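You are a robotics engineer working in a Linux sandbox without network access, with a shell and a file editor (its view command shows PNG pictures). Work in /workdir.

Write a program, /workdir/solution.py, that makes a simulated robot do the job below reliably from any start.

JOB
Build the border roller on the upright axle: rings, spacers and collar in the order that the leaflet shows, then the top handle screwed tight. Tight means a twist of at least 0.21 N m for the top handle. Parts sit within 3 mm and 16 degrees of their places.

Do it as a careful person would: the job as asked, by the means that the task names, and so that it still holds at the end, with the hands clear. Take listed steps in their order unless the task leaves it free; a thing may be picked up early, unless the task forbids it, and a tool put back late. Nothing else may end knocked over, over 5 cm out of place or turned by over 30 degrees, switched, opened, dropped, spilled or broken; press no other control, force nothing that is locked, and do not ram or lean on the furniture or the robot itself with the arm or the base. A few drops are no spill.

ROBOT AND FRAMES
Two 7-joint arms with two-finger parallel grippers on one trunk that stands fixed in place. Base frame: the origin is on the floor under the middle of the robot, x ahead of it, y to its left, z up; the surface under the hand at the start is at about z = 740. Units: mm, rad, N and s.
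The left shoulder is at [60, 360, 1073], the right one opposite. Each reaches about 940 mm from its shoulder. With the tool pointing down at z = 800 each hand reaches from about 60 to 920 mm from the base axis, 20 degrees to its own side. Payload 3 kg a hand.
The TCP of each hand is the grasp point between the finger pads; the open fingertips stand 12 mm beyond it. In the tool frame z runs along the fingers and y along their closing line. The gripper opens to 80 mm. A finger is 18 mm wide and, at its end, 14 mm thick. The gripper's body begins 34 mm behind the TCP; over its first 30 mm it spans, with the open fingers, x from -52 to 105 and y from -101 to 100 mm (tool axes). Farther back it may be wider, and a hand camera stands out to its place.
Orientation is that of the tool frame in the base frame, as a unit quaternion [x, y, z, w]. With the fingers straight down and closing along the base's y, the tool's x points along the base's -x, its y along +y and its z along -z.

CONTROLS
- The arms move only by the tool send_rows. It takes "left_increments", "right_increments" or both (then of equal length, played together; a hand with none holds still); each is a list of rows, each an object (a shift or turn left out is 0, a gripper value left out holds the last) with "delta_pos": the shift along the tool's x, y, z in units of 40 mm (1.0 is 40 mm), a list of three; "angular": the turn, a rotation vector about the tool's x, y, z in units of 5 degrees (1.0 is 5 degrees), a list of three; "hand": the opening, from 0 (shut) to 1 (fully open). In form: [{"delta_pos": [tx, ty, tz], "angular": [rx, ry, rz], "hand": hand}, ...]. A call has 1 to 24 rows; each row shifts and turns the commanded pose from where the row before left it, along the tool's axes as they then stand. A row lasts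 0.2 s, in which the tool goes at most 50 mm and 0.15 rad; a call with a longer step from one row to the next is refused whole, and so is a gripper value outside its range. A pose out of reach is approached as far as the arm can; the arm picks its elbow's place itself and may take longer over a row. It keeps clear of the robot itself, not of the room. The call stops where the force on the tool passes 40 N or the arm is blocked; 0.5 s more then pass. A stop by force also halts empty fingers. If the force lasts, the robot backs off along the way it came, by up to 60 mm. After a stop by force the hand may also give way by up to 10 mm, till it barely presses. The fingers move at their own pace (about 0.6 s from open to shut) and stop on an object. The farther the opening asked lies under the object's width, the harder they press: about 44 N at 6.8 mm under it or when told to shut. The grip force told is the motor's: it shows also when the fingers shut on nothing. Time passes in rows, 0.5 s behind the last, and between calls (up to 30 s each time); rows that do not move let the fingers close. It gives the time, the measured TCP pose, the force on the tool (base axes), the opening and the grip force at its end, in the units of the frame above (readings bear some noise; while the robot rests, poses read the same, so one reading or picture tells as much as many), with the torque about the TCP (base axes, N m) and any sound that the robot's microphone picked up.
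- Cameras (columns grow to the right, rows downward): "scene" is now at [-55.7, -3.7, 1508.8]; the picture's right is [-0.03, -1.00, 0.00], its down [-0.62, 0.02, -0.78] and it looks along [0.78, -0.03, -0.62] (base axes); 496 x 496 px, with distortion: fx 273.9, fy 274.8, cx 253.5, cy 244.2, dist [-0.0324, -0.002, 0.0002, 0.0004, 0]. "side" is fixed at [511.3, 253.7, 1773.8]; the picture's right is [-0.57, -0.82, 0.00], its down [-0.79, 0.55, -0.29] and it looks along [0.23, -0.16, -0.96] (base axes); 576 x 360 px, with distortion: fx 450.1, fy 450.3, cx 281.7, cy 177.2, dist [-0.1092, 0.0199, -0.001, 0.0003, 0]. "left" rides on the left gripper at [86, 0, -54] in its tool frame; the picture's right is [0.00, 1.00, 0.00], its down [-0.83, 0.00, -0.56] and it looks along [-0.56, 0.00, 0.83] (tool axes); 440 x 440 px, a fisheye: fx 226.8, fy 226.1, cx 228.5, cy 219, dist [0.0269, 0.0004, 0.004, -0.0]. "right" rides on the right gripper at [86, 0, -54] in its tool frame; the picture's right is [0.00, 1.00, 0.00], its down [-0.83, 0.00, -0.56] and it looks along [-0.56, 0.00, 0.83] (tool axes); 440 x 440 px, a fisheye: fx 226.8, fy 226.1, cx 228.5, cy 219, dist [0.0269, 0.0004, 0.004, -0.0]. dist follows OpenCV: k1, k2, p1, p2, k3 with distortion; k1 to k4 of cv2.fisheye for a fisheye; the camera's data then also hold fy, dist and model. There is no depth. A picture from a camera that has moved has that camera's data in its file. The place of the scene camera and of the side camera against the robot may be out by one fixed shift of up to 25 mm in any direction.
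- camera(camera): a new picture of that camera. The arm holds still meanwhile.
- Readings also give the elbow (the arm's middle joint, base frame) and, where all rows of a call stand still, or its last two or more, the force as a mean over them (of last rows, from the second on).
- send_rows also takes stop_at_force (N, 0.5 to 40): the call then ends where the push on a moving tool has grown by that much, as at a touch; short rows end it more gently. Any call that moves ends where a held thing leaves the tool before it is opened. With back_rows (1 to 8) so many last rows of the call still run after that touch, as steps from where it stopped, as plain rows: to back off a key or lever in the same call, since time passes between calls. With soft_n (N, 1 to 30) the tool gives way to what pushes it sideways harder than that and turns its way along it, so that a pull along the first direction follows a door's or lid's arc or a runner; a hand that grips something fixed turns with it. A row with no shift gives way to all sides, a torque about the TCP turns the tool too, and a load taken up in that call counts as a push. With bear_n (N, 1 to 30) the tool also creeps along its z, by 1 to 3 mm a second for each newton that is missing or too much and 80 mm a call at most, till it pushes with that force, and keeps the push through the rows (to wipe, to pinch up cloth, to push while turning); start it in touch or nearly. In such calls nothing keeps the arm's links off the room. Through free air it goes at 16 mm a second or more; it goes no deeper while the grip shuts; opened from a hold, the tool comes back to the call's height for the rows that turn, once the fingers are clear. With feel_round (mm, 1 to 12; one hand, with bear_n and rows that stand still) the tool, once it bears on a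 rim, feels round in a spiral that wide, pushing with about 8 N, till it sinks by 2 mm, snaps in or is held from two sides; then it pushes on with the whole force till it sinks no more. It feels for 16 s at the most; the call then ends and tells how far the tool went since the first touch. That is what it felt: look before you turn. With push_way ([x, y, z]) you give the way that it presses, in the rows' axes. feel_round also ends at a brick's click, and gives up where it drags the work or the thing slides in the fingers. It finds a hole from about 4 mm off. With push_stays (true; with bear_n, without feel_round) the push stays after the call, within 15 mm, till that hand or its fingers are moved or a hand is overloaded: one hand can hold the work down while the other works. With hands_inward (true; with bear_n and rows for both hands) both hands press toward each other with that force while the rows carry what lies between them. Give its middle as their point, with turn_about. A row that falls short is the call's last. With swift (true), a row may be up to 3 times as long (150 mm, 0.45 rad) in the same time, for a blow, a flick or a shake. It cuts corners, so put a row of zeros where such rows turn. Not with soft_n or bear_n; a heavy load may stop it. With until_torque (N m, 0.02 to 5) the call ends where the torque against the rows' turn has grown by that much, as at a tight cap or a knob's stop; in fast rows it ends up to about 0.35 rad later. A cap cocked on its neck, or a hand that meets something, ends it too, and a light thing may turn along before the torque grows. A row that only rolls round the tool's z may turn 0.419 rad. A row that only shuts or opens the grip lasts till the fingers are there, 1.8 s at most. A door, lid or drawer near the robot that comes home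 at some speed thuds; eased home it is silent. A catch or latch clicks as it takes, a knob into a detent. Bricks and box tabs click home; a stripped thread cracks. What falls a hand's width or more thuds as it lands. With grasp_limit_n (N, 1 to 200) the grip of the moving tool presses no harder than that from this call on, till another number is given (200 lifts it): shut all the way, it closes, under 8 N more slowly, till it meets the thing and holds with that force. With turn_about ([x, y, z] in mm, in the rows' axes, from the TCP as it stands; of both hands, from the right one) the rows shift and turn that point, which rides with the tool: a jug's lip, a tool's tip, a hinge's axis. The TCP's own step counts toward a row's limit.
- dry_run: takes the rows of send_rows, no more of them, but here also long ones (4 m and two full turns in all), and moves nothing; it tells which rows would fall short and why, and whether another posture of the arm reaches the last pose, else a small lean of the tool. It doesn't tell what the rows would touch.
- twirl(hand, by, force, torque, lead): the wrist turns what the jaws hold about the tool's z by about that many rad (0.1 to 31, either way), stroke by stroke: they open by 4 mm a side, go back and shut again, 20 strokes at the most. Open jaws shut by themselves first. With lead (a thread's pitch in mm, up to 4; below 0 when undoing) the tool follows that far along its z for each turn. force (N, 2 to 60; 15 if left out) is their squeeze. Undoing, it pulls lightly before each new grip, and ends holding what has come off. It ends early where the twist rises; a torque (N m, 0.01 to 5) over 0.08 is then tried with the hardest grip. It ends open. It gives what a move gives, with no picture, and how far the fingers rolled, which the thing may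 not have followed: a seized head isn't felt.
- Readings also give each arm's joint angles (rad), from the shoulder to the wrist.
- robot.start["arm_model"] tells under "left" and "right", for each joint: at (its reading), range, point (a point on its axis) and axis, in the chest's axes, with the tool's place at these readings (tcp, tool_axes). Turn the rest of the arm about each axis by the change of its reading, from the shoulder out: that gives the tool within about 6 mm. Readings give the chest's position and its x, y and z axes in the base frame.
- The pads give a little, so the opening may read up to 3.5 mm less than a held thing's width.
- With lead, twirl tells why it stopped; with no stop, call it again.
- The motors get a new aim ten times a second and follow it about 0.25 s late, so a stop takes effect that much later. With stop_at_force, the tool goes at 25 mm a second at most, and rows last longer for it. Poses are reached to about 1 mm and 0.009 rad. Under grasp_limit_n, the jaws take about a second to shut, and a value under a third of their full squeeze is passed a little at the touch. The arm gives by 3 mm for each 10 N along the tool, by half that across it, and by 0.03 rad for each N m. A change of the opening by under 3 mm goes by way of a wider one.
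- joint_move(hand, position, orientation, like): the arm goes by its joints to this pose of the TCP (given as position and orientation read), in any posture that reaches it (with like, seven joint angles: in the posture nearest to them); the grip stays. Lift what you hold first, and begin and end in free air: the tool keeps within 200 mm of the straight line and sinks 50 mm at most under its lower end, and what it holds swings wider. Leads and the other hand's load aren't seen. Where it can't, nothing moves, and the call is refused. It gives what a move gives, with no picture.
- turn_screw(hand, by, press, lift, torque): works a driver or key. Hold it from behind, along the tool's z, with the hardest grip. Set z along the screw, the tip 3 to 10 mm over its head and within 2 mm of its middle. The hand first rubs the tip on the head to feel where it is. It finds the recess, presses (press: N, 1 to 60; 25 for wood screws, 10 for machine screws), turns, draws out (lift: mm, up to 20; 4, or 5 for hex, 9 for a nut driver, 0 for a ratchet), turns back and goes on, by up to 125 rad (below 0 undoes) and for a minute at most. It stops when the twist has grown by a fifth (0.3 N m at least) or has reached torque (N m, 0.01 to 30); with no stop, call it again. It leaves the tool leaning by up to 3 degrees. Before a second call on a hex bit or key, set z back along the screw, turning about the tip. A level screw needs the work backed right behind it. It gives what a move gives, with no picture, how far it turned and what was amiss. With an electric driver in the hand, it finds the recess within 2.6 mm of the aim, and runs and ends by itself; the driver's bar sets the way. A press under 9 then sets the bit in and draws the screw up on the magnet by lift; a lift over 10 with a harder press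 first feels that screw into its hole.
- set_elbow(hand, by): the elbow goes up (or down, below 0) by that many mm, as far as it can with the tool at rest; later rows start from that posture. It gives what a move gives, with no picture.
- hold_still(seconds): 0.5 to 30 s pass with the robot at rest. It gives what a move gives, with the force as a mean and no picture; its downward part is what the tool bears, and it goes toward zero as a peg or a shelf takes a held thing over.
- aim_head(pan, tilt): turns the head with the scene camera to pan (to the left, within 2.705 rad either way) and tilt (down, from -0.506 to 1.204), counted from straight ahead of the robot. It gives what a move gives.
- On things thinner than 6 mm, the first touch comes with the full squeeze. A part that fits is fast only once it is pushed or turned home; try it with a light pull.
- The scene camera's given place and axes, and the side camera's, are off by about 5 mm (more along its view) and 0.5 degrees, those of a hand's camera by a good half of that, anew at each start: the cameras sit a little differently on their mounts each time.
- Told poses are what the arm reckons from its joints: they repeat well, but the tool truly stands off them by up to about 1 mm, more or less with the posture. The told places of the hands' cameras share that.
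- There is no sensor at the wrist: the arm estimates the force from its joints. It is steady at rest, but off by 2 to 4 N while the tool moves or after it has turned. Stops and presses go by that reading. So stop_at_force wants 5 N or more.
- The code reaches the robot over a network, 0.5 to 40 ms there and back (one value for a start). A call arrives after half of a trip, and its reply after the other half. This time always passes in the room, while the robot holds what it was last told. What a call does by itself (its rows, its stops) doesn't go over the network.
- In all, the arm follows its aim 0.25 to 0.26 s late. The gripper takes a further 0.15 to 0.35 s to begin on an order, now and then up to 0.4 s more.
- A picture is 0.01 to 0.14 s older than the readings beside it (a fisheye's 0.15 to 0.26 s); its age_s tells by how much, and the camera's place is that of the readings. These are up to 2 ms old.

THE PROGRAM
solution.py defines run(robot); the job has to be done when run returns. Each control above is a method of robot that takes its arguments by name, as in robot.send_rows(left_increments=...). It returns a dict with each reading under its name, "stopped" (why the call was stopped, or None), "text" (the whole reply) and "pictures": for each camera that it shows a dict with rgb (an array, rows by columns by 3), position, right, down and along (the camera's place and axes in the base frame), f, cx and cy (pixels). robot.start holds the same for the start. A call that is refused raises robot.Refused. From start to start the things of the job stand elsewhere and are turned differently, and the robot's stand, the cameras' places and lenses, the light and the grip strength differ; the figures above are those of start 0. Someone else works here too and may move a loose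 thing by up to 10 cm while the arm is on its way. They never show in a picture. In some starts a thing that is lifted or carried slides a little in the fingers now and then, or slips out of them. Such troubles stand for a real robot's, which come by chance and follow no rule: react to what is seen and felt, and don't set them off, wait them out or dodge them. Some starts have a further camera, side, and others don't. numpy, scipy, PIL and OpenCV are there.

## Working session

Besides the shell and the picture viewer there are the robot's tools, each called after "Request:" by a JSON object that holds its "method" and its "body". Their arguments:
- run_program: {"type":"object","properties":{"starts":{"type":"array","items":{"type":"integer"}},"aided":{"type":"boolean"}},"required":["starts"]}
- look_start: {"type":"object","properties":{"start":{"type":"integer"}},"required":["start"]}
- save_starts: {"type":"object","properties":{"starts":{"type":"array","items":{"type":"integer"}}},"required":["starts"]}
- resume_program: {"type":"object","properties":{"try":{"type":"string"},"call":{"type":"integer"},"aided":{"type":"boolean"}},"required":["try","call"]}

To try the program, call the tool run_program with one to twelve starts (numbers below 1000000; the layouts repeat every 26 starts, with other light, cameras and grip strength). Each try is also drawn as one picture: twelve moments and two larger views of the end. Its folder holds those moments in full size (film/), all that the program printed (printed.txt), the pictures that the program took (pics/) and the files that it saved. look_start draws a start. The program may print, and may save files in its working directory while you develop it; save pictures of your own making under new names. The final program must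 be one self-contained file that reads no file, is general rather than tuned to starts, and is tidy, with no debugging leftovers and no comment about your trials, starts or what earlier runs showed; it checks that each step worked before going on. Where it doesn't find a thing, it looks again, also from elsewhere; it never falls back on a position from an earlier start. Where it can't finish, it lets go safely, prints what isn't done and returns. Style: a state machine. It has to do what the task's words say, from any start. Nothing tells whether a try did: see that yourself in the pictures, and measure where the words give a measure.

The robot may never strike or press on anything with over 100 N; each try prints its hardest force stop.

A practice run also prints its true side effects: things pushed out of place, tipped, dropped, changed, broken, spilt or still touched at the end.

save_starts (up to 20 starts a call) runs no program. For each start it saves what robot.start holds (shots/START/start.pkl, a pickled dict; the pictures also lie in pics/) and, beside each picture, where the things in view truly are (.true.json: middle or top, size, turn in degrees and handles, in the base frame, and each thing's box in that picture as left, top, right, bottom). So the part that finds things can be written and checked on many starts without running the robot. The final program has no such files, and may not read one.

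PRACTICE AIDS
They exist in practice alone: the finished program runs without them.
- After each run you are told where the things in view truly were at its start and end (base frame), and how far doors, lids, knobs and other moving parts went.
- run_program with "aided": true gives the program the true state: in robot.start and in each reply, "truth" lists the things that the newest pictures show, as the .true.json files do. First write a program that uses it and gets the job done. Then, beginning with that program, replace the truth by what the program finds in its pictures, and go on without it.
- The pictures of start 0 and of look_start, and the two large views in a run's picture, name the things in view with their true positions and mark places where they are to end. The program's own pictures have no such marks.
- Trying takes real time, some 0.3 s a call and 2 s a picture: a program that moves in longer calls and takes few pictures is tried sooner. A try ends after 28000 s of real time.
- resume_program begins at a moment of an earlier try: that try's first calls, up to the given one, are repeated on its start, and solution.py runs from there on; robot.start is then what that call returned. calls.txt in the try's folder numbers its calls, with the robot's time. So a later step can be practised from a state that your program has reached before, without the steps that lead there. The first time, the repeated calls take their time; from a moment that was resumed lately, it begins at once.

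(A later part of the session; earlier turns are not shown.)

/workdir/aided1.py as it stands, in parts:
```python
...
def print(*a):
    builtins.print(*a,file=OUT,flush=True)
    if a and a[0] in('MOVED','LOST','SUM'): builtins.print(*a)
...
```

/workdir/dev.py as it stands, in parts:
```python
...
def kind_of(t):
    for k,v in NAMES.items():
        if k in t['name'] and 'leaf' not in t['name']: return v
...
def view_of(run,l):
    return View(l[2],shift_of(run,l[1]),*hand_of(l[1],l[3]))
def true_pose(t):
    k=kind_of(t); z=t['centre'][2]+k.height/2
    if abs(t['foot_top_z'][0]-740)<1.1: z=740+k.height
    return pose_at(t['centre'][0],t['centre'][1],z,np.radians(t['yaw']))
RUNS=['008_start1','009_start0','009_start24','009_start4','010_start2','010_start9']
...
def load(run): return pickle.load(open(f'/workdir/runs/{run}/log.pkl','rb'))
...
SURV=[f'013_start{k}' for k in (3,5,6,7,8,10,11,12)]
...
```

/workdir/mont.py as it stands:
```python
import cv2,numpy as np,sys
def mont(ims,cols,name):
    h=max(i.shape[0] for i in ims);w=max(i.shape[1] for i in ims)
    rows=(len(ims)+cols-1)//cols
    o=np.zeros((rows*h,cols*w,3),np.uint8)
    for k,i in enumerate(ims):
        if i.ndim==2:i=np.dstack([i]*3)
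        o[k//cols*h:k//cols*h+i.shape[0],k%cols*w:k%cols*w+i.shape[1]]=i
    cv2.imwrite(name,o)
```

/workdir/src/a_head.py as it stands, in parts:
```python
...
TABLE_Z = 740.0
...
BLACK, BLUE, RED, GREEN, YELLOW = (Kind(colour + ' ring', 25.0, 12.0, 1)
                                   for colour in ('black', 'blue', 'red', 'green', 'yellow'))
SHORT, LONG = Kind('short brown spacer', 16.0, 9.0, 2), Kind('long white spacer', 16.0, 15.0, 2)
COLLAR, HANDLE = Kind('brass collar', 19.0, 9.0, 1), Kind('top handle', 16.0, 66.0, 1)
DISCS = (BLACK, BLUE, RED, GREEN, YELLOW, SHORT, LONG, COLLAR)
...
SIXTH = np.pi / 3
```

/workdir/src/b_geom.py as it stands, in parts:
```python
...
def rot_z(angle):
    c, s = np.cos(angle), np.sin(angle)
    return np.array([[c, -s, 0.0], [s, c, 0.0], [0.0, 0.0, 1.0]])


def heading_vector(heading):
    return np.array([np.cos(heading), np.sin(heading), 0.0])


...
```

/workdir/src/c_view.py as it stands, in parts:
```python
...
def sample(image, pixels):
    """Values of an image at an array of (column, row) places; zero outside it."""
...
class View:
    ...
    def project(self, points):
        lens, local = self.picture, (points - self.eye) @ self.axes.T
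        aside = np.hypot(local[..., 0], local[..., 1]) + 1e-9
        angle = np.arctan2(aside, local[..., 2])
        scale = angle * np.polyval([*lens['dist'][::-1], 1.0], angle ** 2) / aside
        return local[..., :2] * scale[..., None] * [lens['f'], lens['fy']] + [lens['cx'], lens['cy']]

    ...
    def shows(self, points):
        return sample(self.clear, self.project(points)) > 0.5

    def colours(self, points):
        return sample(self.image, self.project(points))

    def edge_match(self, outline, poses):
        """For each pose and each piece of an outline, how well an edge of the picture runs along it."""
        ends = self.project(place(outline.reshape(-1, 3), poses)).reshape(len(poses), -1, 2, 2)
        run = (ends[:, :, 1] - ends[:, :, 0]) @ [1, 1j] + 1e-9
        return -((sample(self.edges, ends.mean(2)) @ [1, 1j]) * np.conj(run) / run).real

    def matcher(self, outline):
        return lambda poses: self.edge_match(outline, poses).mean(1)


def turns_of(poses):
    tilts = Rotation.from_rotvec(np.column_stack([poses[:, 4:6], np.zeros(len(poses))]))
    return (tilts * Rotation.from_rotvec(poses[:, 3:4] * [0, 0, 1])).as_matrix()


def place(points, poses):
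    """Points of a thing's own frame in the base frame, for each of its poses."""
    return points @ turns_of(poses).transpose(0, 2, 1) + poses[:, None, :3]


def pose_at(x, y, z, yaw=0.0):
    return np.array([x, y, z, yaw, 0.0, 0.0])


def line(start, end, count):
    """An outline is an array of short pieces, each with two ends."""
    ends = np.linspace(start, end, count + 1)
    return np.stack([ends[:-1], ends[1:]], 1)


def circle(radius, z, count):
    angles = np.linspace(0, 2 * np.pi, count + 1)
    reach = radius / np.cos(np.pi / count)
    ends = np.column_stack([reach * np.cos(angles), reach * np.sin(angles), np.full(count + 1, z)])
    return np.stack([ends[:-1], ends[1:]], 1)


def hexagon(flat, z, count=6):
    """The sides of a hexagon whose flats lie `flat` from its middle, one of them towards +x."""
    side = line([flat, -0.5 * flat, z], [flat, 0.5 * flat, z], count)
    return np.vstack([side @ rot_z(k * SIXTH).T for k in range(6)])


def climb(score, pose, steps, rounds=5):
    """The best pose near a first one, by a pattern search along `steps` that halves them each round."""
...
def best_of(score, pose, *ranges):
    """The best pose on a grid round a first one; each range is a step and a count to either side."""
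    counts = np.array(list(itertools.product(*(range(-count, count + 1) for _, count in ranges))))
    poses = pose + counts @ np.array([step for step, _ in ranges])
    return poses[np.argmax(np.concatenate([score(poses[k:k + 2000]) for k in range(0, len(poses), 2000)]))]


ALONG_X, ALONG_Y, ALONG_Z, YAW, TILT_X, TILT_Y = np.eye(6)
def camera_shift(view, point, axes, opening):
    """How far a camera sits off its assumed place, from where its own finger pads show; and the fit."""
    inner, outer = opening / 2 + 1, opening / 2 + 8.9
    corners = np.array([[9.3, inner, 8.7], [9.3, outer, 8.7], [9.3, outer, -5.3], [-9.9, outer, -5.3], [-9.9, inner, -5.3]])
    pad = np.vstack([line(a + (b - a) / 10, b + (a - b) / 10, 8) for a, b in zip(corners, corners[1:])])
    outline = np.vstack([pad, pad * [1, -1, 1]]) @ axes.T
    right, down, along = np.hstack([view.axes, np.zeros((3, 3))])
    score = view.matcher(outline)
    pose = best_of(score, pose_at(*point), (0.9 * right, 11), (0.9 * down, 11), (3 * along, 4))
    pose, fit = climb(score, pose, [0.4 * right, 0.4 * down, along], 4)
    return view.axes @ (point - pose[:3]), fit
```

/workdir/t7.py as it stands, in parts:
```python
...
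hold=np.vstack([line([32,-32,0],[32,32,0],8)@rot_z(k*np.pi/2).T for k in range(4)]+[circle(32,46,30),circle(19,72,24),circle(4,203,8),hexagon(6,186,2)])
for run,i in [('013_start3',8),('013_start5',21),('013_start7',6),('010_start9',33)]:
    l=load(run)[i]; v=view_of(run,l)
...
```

View /workdir/v/a.png

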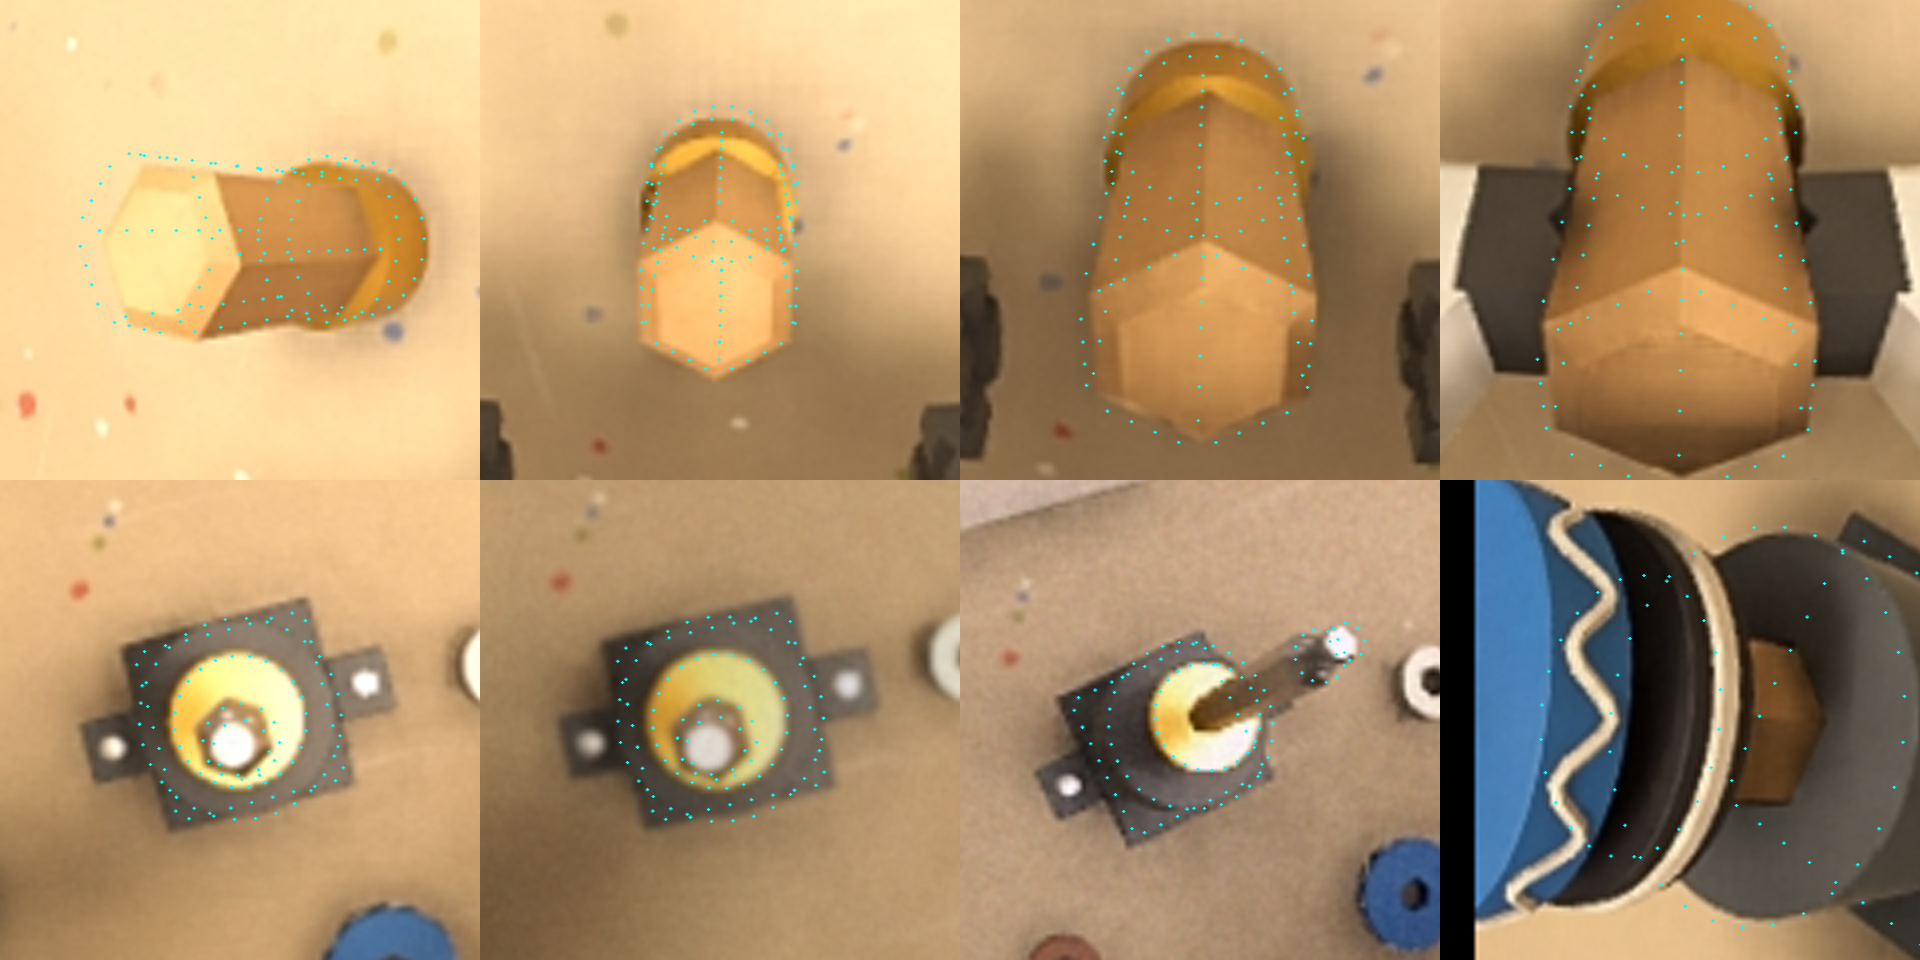

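```bash
cd /workdir && cat > t8.py <<'E'
from dev import *
def poly(c,n): return np.vstack([line(np.array(a)*.9+np.array(b)*.1,np.array(a)*.1+np.array(b)*.9,n) for a,b in zip(c,c[1:])])
def holder(d):
    h,zp,tw,tl,zt,rc,zc,rf=d
    half=np.vstack([poly([[h,-h,zp],[h,h,zp]],12),poly([[h,h,zp],[tw,h,zp]],4),poly([[-h,h,zp],[-tw,h,zp]],4),poly([[tw,h,zt],[tw,tl,zt],[-tw,tl,zt],[-tw,h,zt]],4)])
    return np.vstack([half,half*[-1,-1,1],circle(rc,zc,24),circle(rf,76,40)])
S=[]
for run in SURV:
    for i in (6,8,10,17,19,21): S.append(view_of(run,load(run)[i]))
d=np.array([36,4,11,58,4,32,50,19.])
def fitall(S,P,model,d,steps,its=3):
    for it in range(its):
        F=[climb(v.matcher(model(d,v,p)),p,steps,3) for v,p in zip(S,P)]; P=[f[0] for f in F]
        print(d,np.mean([f[1] for f in F]),flush=True)
        for j in range(len(d)):
            D=d+np.arange(-8,9)[:,None]*np.eye(len(d))[j]*(0.5 if it<1 else 0.2)
            d=D[np.argmax([np.mean([v.edge_match(model(x,v,p),p[None]).mean() for v,p in zip(S,P)]) for x in D])]
    print(d); return d,P,F
d,P,F=fitall(S,[pose_at(777,10,740)]*len(S),lambda d,v,p:holder(d),d,[ALONG_X,ALONG_Y,.02*YAW])
P=np.array(P); print(P.mean(0),P.std(0),np.degrees(P[:,3].std()))
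def handle(d,v,p):
    af,ch,tf,rf,fh=d
    eye=(v.eye-p[:3])@turns_of(p[None])[0]
    o=[hexagon(tf,0,3),hexagon(af,-ch,5)]
    for k in range(6):
        R=rot_z(k*SIXTH); a=eye@R[:,0]>af; b=eye@rot_z((k+1)*SIXTH)[:,0]>af
        if a: o.append(hexagon(af,-66+fh,4)[4*k:4*k+4])
        if a or b: o.append(line([af,af*.577,-ch-2],[af,af*.577,-66+fh+2],10)@R.T)
    for z in(-66+fh,-66):
        c=circle(rf,z,28); m=c.mean(1); o.append(c[m[:,:2]@eye[:2]>(rf*rf if z==-66 else 0)])
    return np.vstack(o)
S=[];P=[]
for run in SURV+RUNS:
    for i,l in enumerate(load(run)):
        if run in SURV and i not in (12,14,16): continue
        if run in RUNS and not(l[5] and kind_of(l[5])==HANDLE and l[0] in('hover','near','at')): continue
        t=[t for t in l[4] if kind_of(t)==HANDLE]
        if t: S.append(view_of(run,l)); P.append(true_pose(t[0]))
d,P2,F=fitall(S,P,handle,np.array([12,3,9.5,16,12.]),[ALONG_X,ALONG_Y,.04*YAW])
for v,p,f in zip(S,P,F): print(round(np.linalg.norm(v.eye-p[:3])),(f[0]-p)[:2],np.degrees((f[0]-p)[3]).round(1),round(f[1],2),end=' | ')
E
time python3 t8.py
```

```text
[36.  4. 11. 58.  4. 32. 50. 19.] 0.6572977795317083
[36.   6.  12.  58.5  3.5 32.  50.  19.5] 0.6747686717533911
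[36.   5.8 12.2 58.3  4.1 32.2 49.  19.3] 0.6774744271481937
[36.   5.8 12.2 58.3  4.1 32.4 49.  19.3]
[777.41  10.44 740.    -0.     0.     0.  ] [0.74 0.86 0.   0.01 0.   0.  ] 0.3933202568075517
[12.   3.   9.5 16.  12. ] 0.4415241294755559
[12.  3.  9. 16. 16.] 0.47439395236291965
[12.   3.2  8.8 16.2 17.6] 0.4848927359878117
[12.   3.2  8.8 16.2 17.8]
388 [ 1.5  -0.25] 0.0 0.47 | 362 [2.75 2.25] -5.2 0.38 | 323 [0.75 2.25] 4.6 0.44 | 349 [1.5 0.5] 0.0 0.46 | 342 [ 2.5  -0.25] -5.2 0.38 | 319 [2.5 1. ] -1.7 0.37 | 308 [ 0.75 -2.75] -2.9 0.47 | 323 [ 0.5  -0.25] 4.0 0.44 | 324 [0.25 0.5 ] -2.3 0.39 | 361 [ 2.25 -1.25] 2.3 0.48 | 350 [ 0.5 -1.5] 1.7 0.45 | 322 [ 1.   -0.75] -0.6 0.48 | 312 [ 0.75 -0.75] 2.9 0.49 | 318 [0.75 0.25] -1.7 0.47 | 315 [-0.5   0.75] 1.7 0.28 | 287 [-2.25 -2.  ] 2.3 0.47 | 327 [0.25 2.  ] -2.9 0.4 | 361 [-0.25  2.5 ] 1.7 0.5 | 312 [ 1. -2.] 0.6 0.47 | 320 [ 1.75 -1.  ] 2.3 0.48 | 317 [ 0.25 -0.75] 0.6 0.31 | 325 [-0.25 -2.25] 0.6 0.46 | 334 [-1.  -1.5] -2.9 0.44 | 325 [-0.5  -0.25] 2.9 0.33 | 137 [0.25 1.5 ] -0.6 0.56 | 95 [0. 1.] 0.6 0.6 | 79 [0.5 0. ] 1.1 0.63 | 145 [1.25 1.  ] 0.0 0.55 | 102 [ 0.5 -0.5] 0.0 0.58 | 88 [0.75 0.  ] 1.1 0.62 | 148 [1.   0.75] 1.1 0.5 | 101 [-0.25 -0.5 ] -0.6 0.54 | 85 [-0.5 -0.5] -1.1 0.58 | 141 [1.25 2.5 ] 0.0 0.69 | 99 [-0.25  1.5 ] -1.1 0.63 | 84 [-0.25  1.25] 0.0 0.66 | 
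real	0m19.606s
user	0m18.674s
sys	0m1.170s
```

```bash
cd /workdir && cat > t9.py <<'E'
from dev import *
ims=[]
for run,i in [('013_start3',0),('013_start5',5),('013_start7',6),('013_start12',5)]:
    L=load(run); l=L[i]; v=view_of(run,l)
    t=[t for x in L for t in x[4] if 'border roller leaf' in t['name']][0]; print(t)
    n=heading_vector(np.radians(t['yaw']+90)); c=np.array([*t['centre'][:2],740.])-96*n
    up=n*np.sin(np.radians(27))+[0,0,np.cos(np.radians(27))]; rt=np.cross(n,[0,0,1])
    a=np.arange(-240,240,.5); b=np.arange(320,-20,-.5)
    im=v.colours(c+a[None,:,None]*rt+b[:,None,None]*up)[...,::-1].astype(np.uint8).copy()
    for x in range(-200,201,50): cv2.line(im,(2*(x+240),640),(2*(x+240),655),(0,0,255),1)
    for y in range(0,301,20): cv2.line(im,(45,2*(320-y)),(60,2*(320-y)),(0,0,255),1); cv2.putText(im,str(y),(5,2*(320-y)+4),0,.45,(0,0,255),1)
    ims.append(im)
mont(ims,2,'v/a.png')
E
python3 t9.py
```

```text
{'name': 'border roller leaflet', 'centre': [1065.0, 127.0, 873.0], 'size': [420.0, 193.0, 265.0], 'yaw': -108.0, 'tilt': 0, 'foot_top_z': [740.0, 1005.0]}
{'name': 'border roller leaflet', 'centre': [1015.0, 119.0, 873.0], 'size': [420.0, 193.0, 265.0], 'yaw': -77.0, 'tilt': 0, 'foot_top_z': [740.0, 1005.0]}
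{'name': 'border roller leaflet', 'centre': [1011.0, 157.0, 873.0], 'size': [420.0, 193.0, 265.0], 'yaw': -99.0, 'tilt': 0, 'foot_top_z': [740.0, 1005.0]}
{'name': 'border roller leaflet', 'centre': [1038.0, 196.0, 873.0], 'size': [420.0, 193.0, 265.0], 'yaw': -98.0, 'tilt': 0, 'foot_top_z': [740.0, 1005.0]}
```

View /workdir/v/a.png

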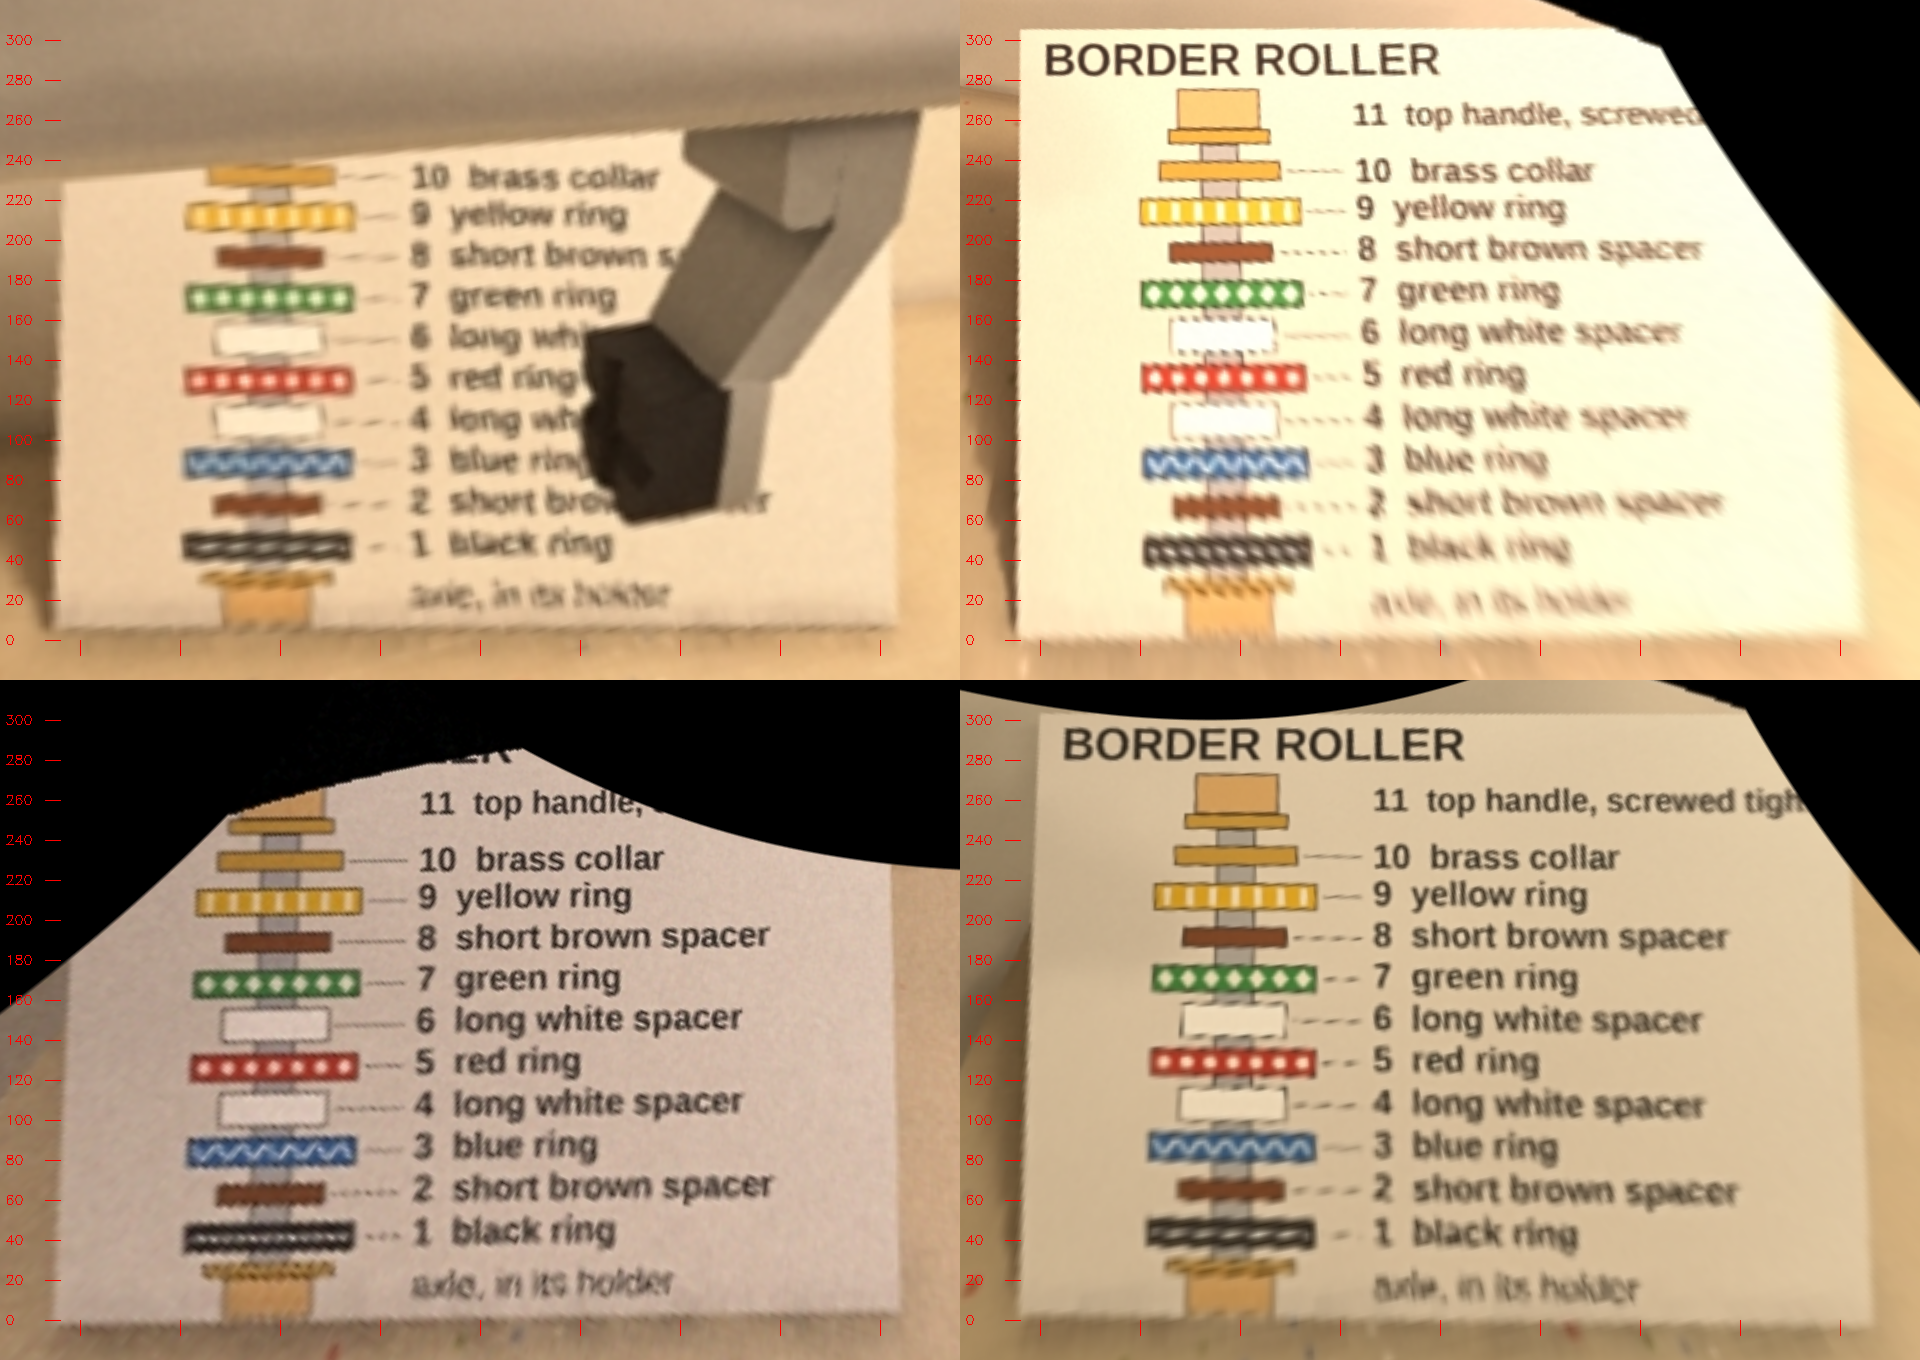

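```bash
cd /workdir && python3 - <<'E'
s=open('src/c_view.py').read()
s=s.replace('''def circle(radius''','''def polyline(corners, count):
    """Straight edges from corner to corner, without the corners themselves."""
    corners = np.array(corners, float)
    return np.vstack([line(a + (b - a) / 10, b + (a - b) / 10, count) for a, b in zip(corners, corners[1:])])


def circle(radius''')
s=s.replace('''    corners = np.array([[9.3, inner, 8.7], [9.3, outer, 8.7], [9.3, outer, -5.3], [-9.9, outer, -5.3], [-9.9, inner, -5.3]])
    pad = np.vstack([line(a + (b - a) / 10, b + (a - b) / 10, 8) for a, b in zip(corners, corners[1:])])
''','''    pad = polyline([[9.3, inner, 8.7], [9.3, outer, 8.7], [9.3, outer, -5.3],
                    [-9.9, outer, -5.3], [-9.9, inner, -5.3]], 8)
''')
open('src/c_view.py','w').write(s)
E
cat > src/e_leaflet.py <<'E'


# ---------------------------------------------------------------- the leaflet

SHEET_HALF, SHEET_LENGTH, SHEET_LEAN, SHEET_DEPTH = 210.0, 300.0, 0.49, 195.0
DRAWING_AXIS, FIRST_ROW, ROW_PITCH = -105.0, 44.0, 20.8


def on_sheet(across, up):
    """Points of the leaflet's sheet, in a frame at the middle of its lower edge with x to the back."""
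    across, up = np.broadcast_arrays(across, up)
    return np.stack([up * np.sin(SHEET_LEAN), -across, up * np.cos(SHEET_LEAN)], -1)


def sheet_border(inset):
    side, low, high = SHEET_HALF - inset, inset, SHEET_LENGTH - inset
    return on_sheet(np.array([-side, side, side, -side, -side]), np.array([low, low, high, high, low]))


def find_leaflet(views):
    """The leaflet's pose and fit: a rectangle that is whiter than what lies round it."""
    inside, outside = (polyline(sheet_border(inset), 4).mean(1) for inset in (9, -9))
    whiteness = [np.dstack([np.log(cv2.GaussianBlur(view.image[..., 2], (0, 0), 1.5) + 8), view.clear]) for view in views]

    def contrast(poses):
        total = 0
        for view, white in zip(views, whiteness):
            a, b = (sample(white, view.project(place(points, poses))) for points in (inside, outside))
            total += (np.clip(a[..., 0] - b[..., 0], -0.2, 0.2) * a[..., 1] * b[..., 1]).sum(1)
        return total

    pose = best_of(contrast, pose_at(900, 0, TABLE_Z), (14 * ALONG_X, 15), (14 * ALONG_Y, 30), (0.07 * YAW, 9))
    outline = polyline(sheet_border(0), 20)
    seen = [(view, outline[view.shows(place(outline.mean(1), pose[None])[0])]) for view in views]

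    def match(poses):
        return np.hstack([view.edge_match(pieces, poses) for view, pieces in seen if len(pieces)]).mean(1)

    pose = best_of(match, pose, (2.5 * ALONG_X, 5), (2.5 * ALONG_Y, 5), (0.012 * YAW, 5))
    return climb(match, pose, [ALONG_X, ALONG_Y, 0.005 * YAW], 2)
E
cat > t10.py <<'E'
from dev import *
rows=[]
for run in SURV+RUNS:
    L=load(run); t=[t for x in L for t in x[4] if 'border roller leaf' in t['name']][0]
    n=heading_vector(np.radians(t['yaw']+90)); c=np.array([*t['centre'][:2],740.])-96*n
    V=[view_of(run,L[i]) for i in ((0,3,5,11,14) if run in SURV else (1,2,3,7,9))]
    t0=time.time(); p,s=find_leaflet(V); print(run,p[:2]-c[:2],round(np.degrees(p[3])-t['yaw']-90,1),round(s,2),round(time.time()-t0,1))
    rows.append((run,V,p))
    if len(rows)==8:
        for ln in (296,298,300,302,304):
            o=[]
            for lean in (.47,.48,.49,.5,.51):
                import dev; dev.SHEET_LEAN=lean; dev.SHEET_LENGTH=ln; ol=polyline(sheet_border(0),20)
                o.append(np.mean([climb(lambda P:sum((v.edge_match(ol,P)*v.shows(place(ol.mean(1),p[None]))).mean(1) for v in V),p,[ALONG_X,ALONG_Y,.005*YAW],2)[1] for _,V,p in rows]))
            print(ln,np.array(o))
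        dev.SHEET_LEAN=.49; dev.SHEET_LENGTH=300
E
python3 t10.py
```

```text
013_start3 [ 1.3  -0.67] 0.6 0.67 1.0
013_start5 [2.04 1.6 ] 0.1 0.69 1.0
013_start6 [ 1.31 -1.07] 0.2 0.66 1.0
013_start7 [ 2.32 -1.02] 0.7 0.69 1.1
013_start8 [ 2.37 -0.02] -0.7 0.69 1.1
013_start10 [2.65 0.22] -0.0 0.67 1.1
013_start11 [ 2.97 -2.53] 0.3 0.66 1.1
013_start12 [ 1.07 -1.86] -0.2 0.62 0.9
296 [1.73 1.79 1.82 1.82 1.77]
298 [1.71 1.76 1.8  1.79 1.75]
300 [1.69 1.75 1.79 1.78 1.73]
302 [1.74 1.8  1.84 1.83 1.77]
304 [1.74 1.79 1.84 1.84 1.8 ]
008_start1 [ 3.99 -1.18] -0.2 0.54 0.9
009_start0 [ 2.3  -1.17] 1.0 0.63 0.8
009_start24 [3.54 1.4 ] -0.4 0.62 0.9
009_start4 [5.28 1.2 ] 0.3 0.69 0.9
010_start2 [2.81 0.57] -0.7 0.64 0.9
010_start9 [3.04 1.6 ] -0.1 0.68 0.9
```

```bash
cd /workdir && sed -i 's/210.0, 300.0, 0.49, 195.0/210.0, 303.0, 0.495, 195.0/' src/e_leaflet.py && cat > t11.py <<'E'
from dev import *
ORDER=[BLACK,SHORT,BLUE,LONG,RED,LONG,GREEN,SHORT,YELLOW,COLLAR]
D={k:[] for k in DISCS}; ims=[]
for run in SURV:
    L=load(run)
    V=[view_of(run,L[i]) for i in (0,3,5,11,14)]; p,s=find_leaflet(V)
    for i in (0,5,6,17):
        v=view_of(run,L[i])
        def strip(a,rows):
            pts=place(on_sheet(DRAWING_AXIS+a[None,None,:],(FIRST_ROW+ROW_PITCH*rows)[:,None,None]+np.array([-2.5,0,2.5])[None,:,None]).reshape(-1,3),p[None])[0]
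            return v.colours(pts).reshape(len(rows),-1,3).mean(1),v.shows(pts).reshape(len(rows),-1).all(1)
        r=np.arange(10); mid,s1=strip(np.r_[-22:-10:2,12:23:2],r); wing,s2=strip(np.r_[-39:-32:1.5,33:39.1:1.5],r); paper,s3=strip(np.r_[-80:-55:5.],r)
        for j,k in enumerate(ORDER):
            if s1[j]&s2[j]&s3[j]: D[k].append(np.r_[np.log((mid[j]+8)/(paper[j]+8)),np.log((wing[j]+8)/(paper[j]+8))])
        if i in(5,17):
            im=v.colours(place(on_sheet(DRAWING_AXIS+np.arange(-55,55.)[None],np.arange(260,20,-.5)[:,None]).reshape(-1,3),p[None])[0]).reshape(480,110,3)[...,::-1].astype(np.uint8).copy()
            for j in range(10): cv2.line(im,(0,int(2*(260-44-20.8*j))),(8,int(2*(260-44-20.8*j))),(0,0,255))
            cv2.line(im,(55,0),(55,480),(0,0,255)); ims.append(im)
for k in DISCS: print(k.name,len(D[k]),np.mean(D[k],0),np.std(D[k],0))
mont(ims,16,'v/a.png')
E
python3 t11.py
```

```text
black ring 31 [-0.73 -0.73 -0.72 -0.7  -0.72 -0.72] [0.07 0.06 0.06 0.12 0.12 0.12]
blue ring 28 [-0.6  -0.37 -0.09 -0.61 -0.39 -0.12] [0.05 0.03 0.04 0.08 0.05 0.04]
red ring 24 [-0.08 -0.52 -0.56 -0.05 -0.37 -0.39] [0.03 0.05 0.05 0.04 0.06 0.06]
green ring 20 [-0.39 -0.15 -0.34 -0.27 -0.09 -0.21] [0.03 0.03 0.04 0.04 0.05 0.06]
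yellow ring 14 [ 0.04 -0.05 -0.53  0.03 -0.04 -0.39] [0.04 0.03 0.04 0.05 0.04 0.04]
short brown spacer 50 [-0.45 -0.72 -0.92  0.    0.    0.01] [0.08 0.14 0.21 0.02 0.02 0.02]
long white spacer 48 [ 0.09  0.13  0.18 -0.    0.    0.  ] [0.05 0.05 0.03 0.02 0.02 0.02]
brass collar 10 [-0.1  -0.29 -0.87  0.01  0.01  0.01] [0.03 0.03 0.07 0.02 0.02 0.03]
```

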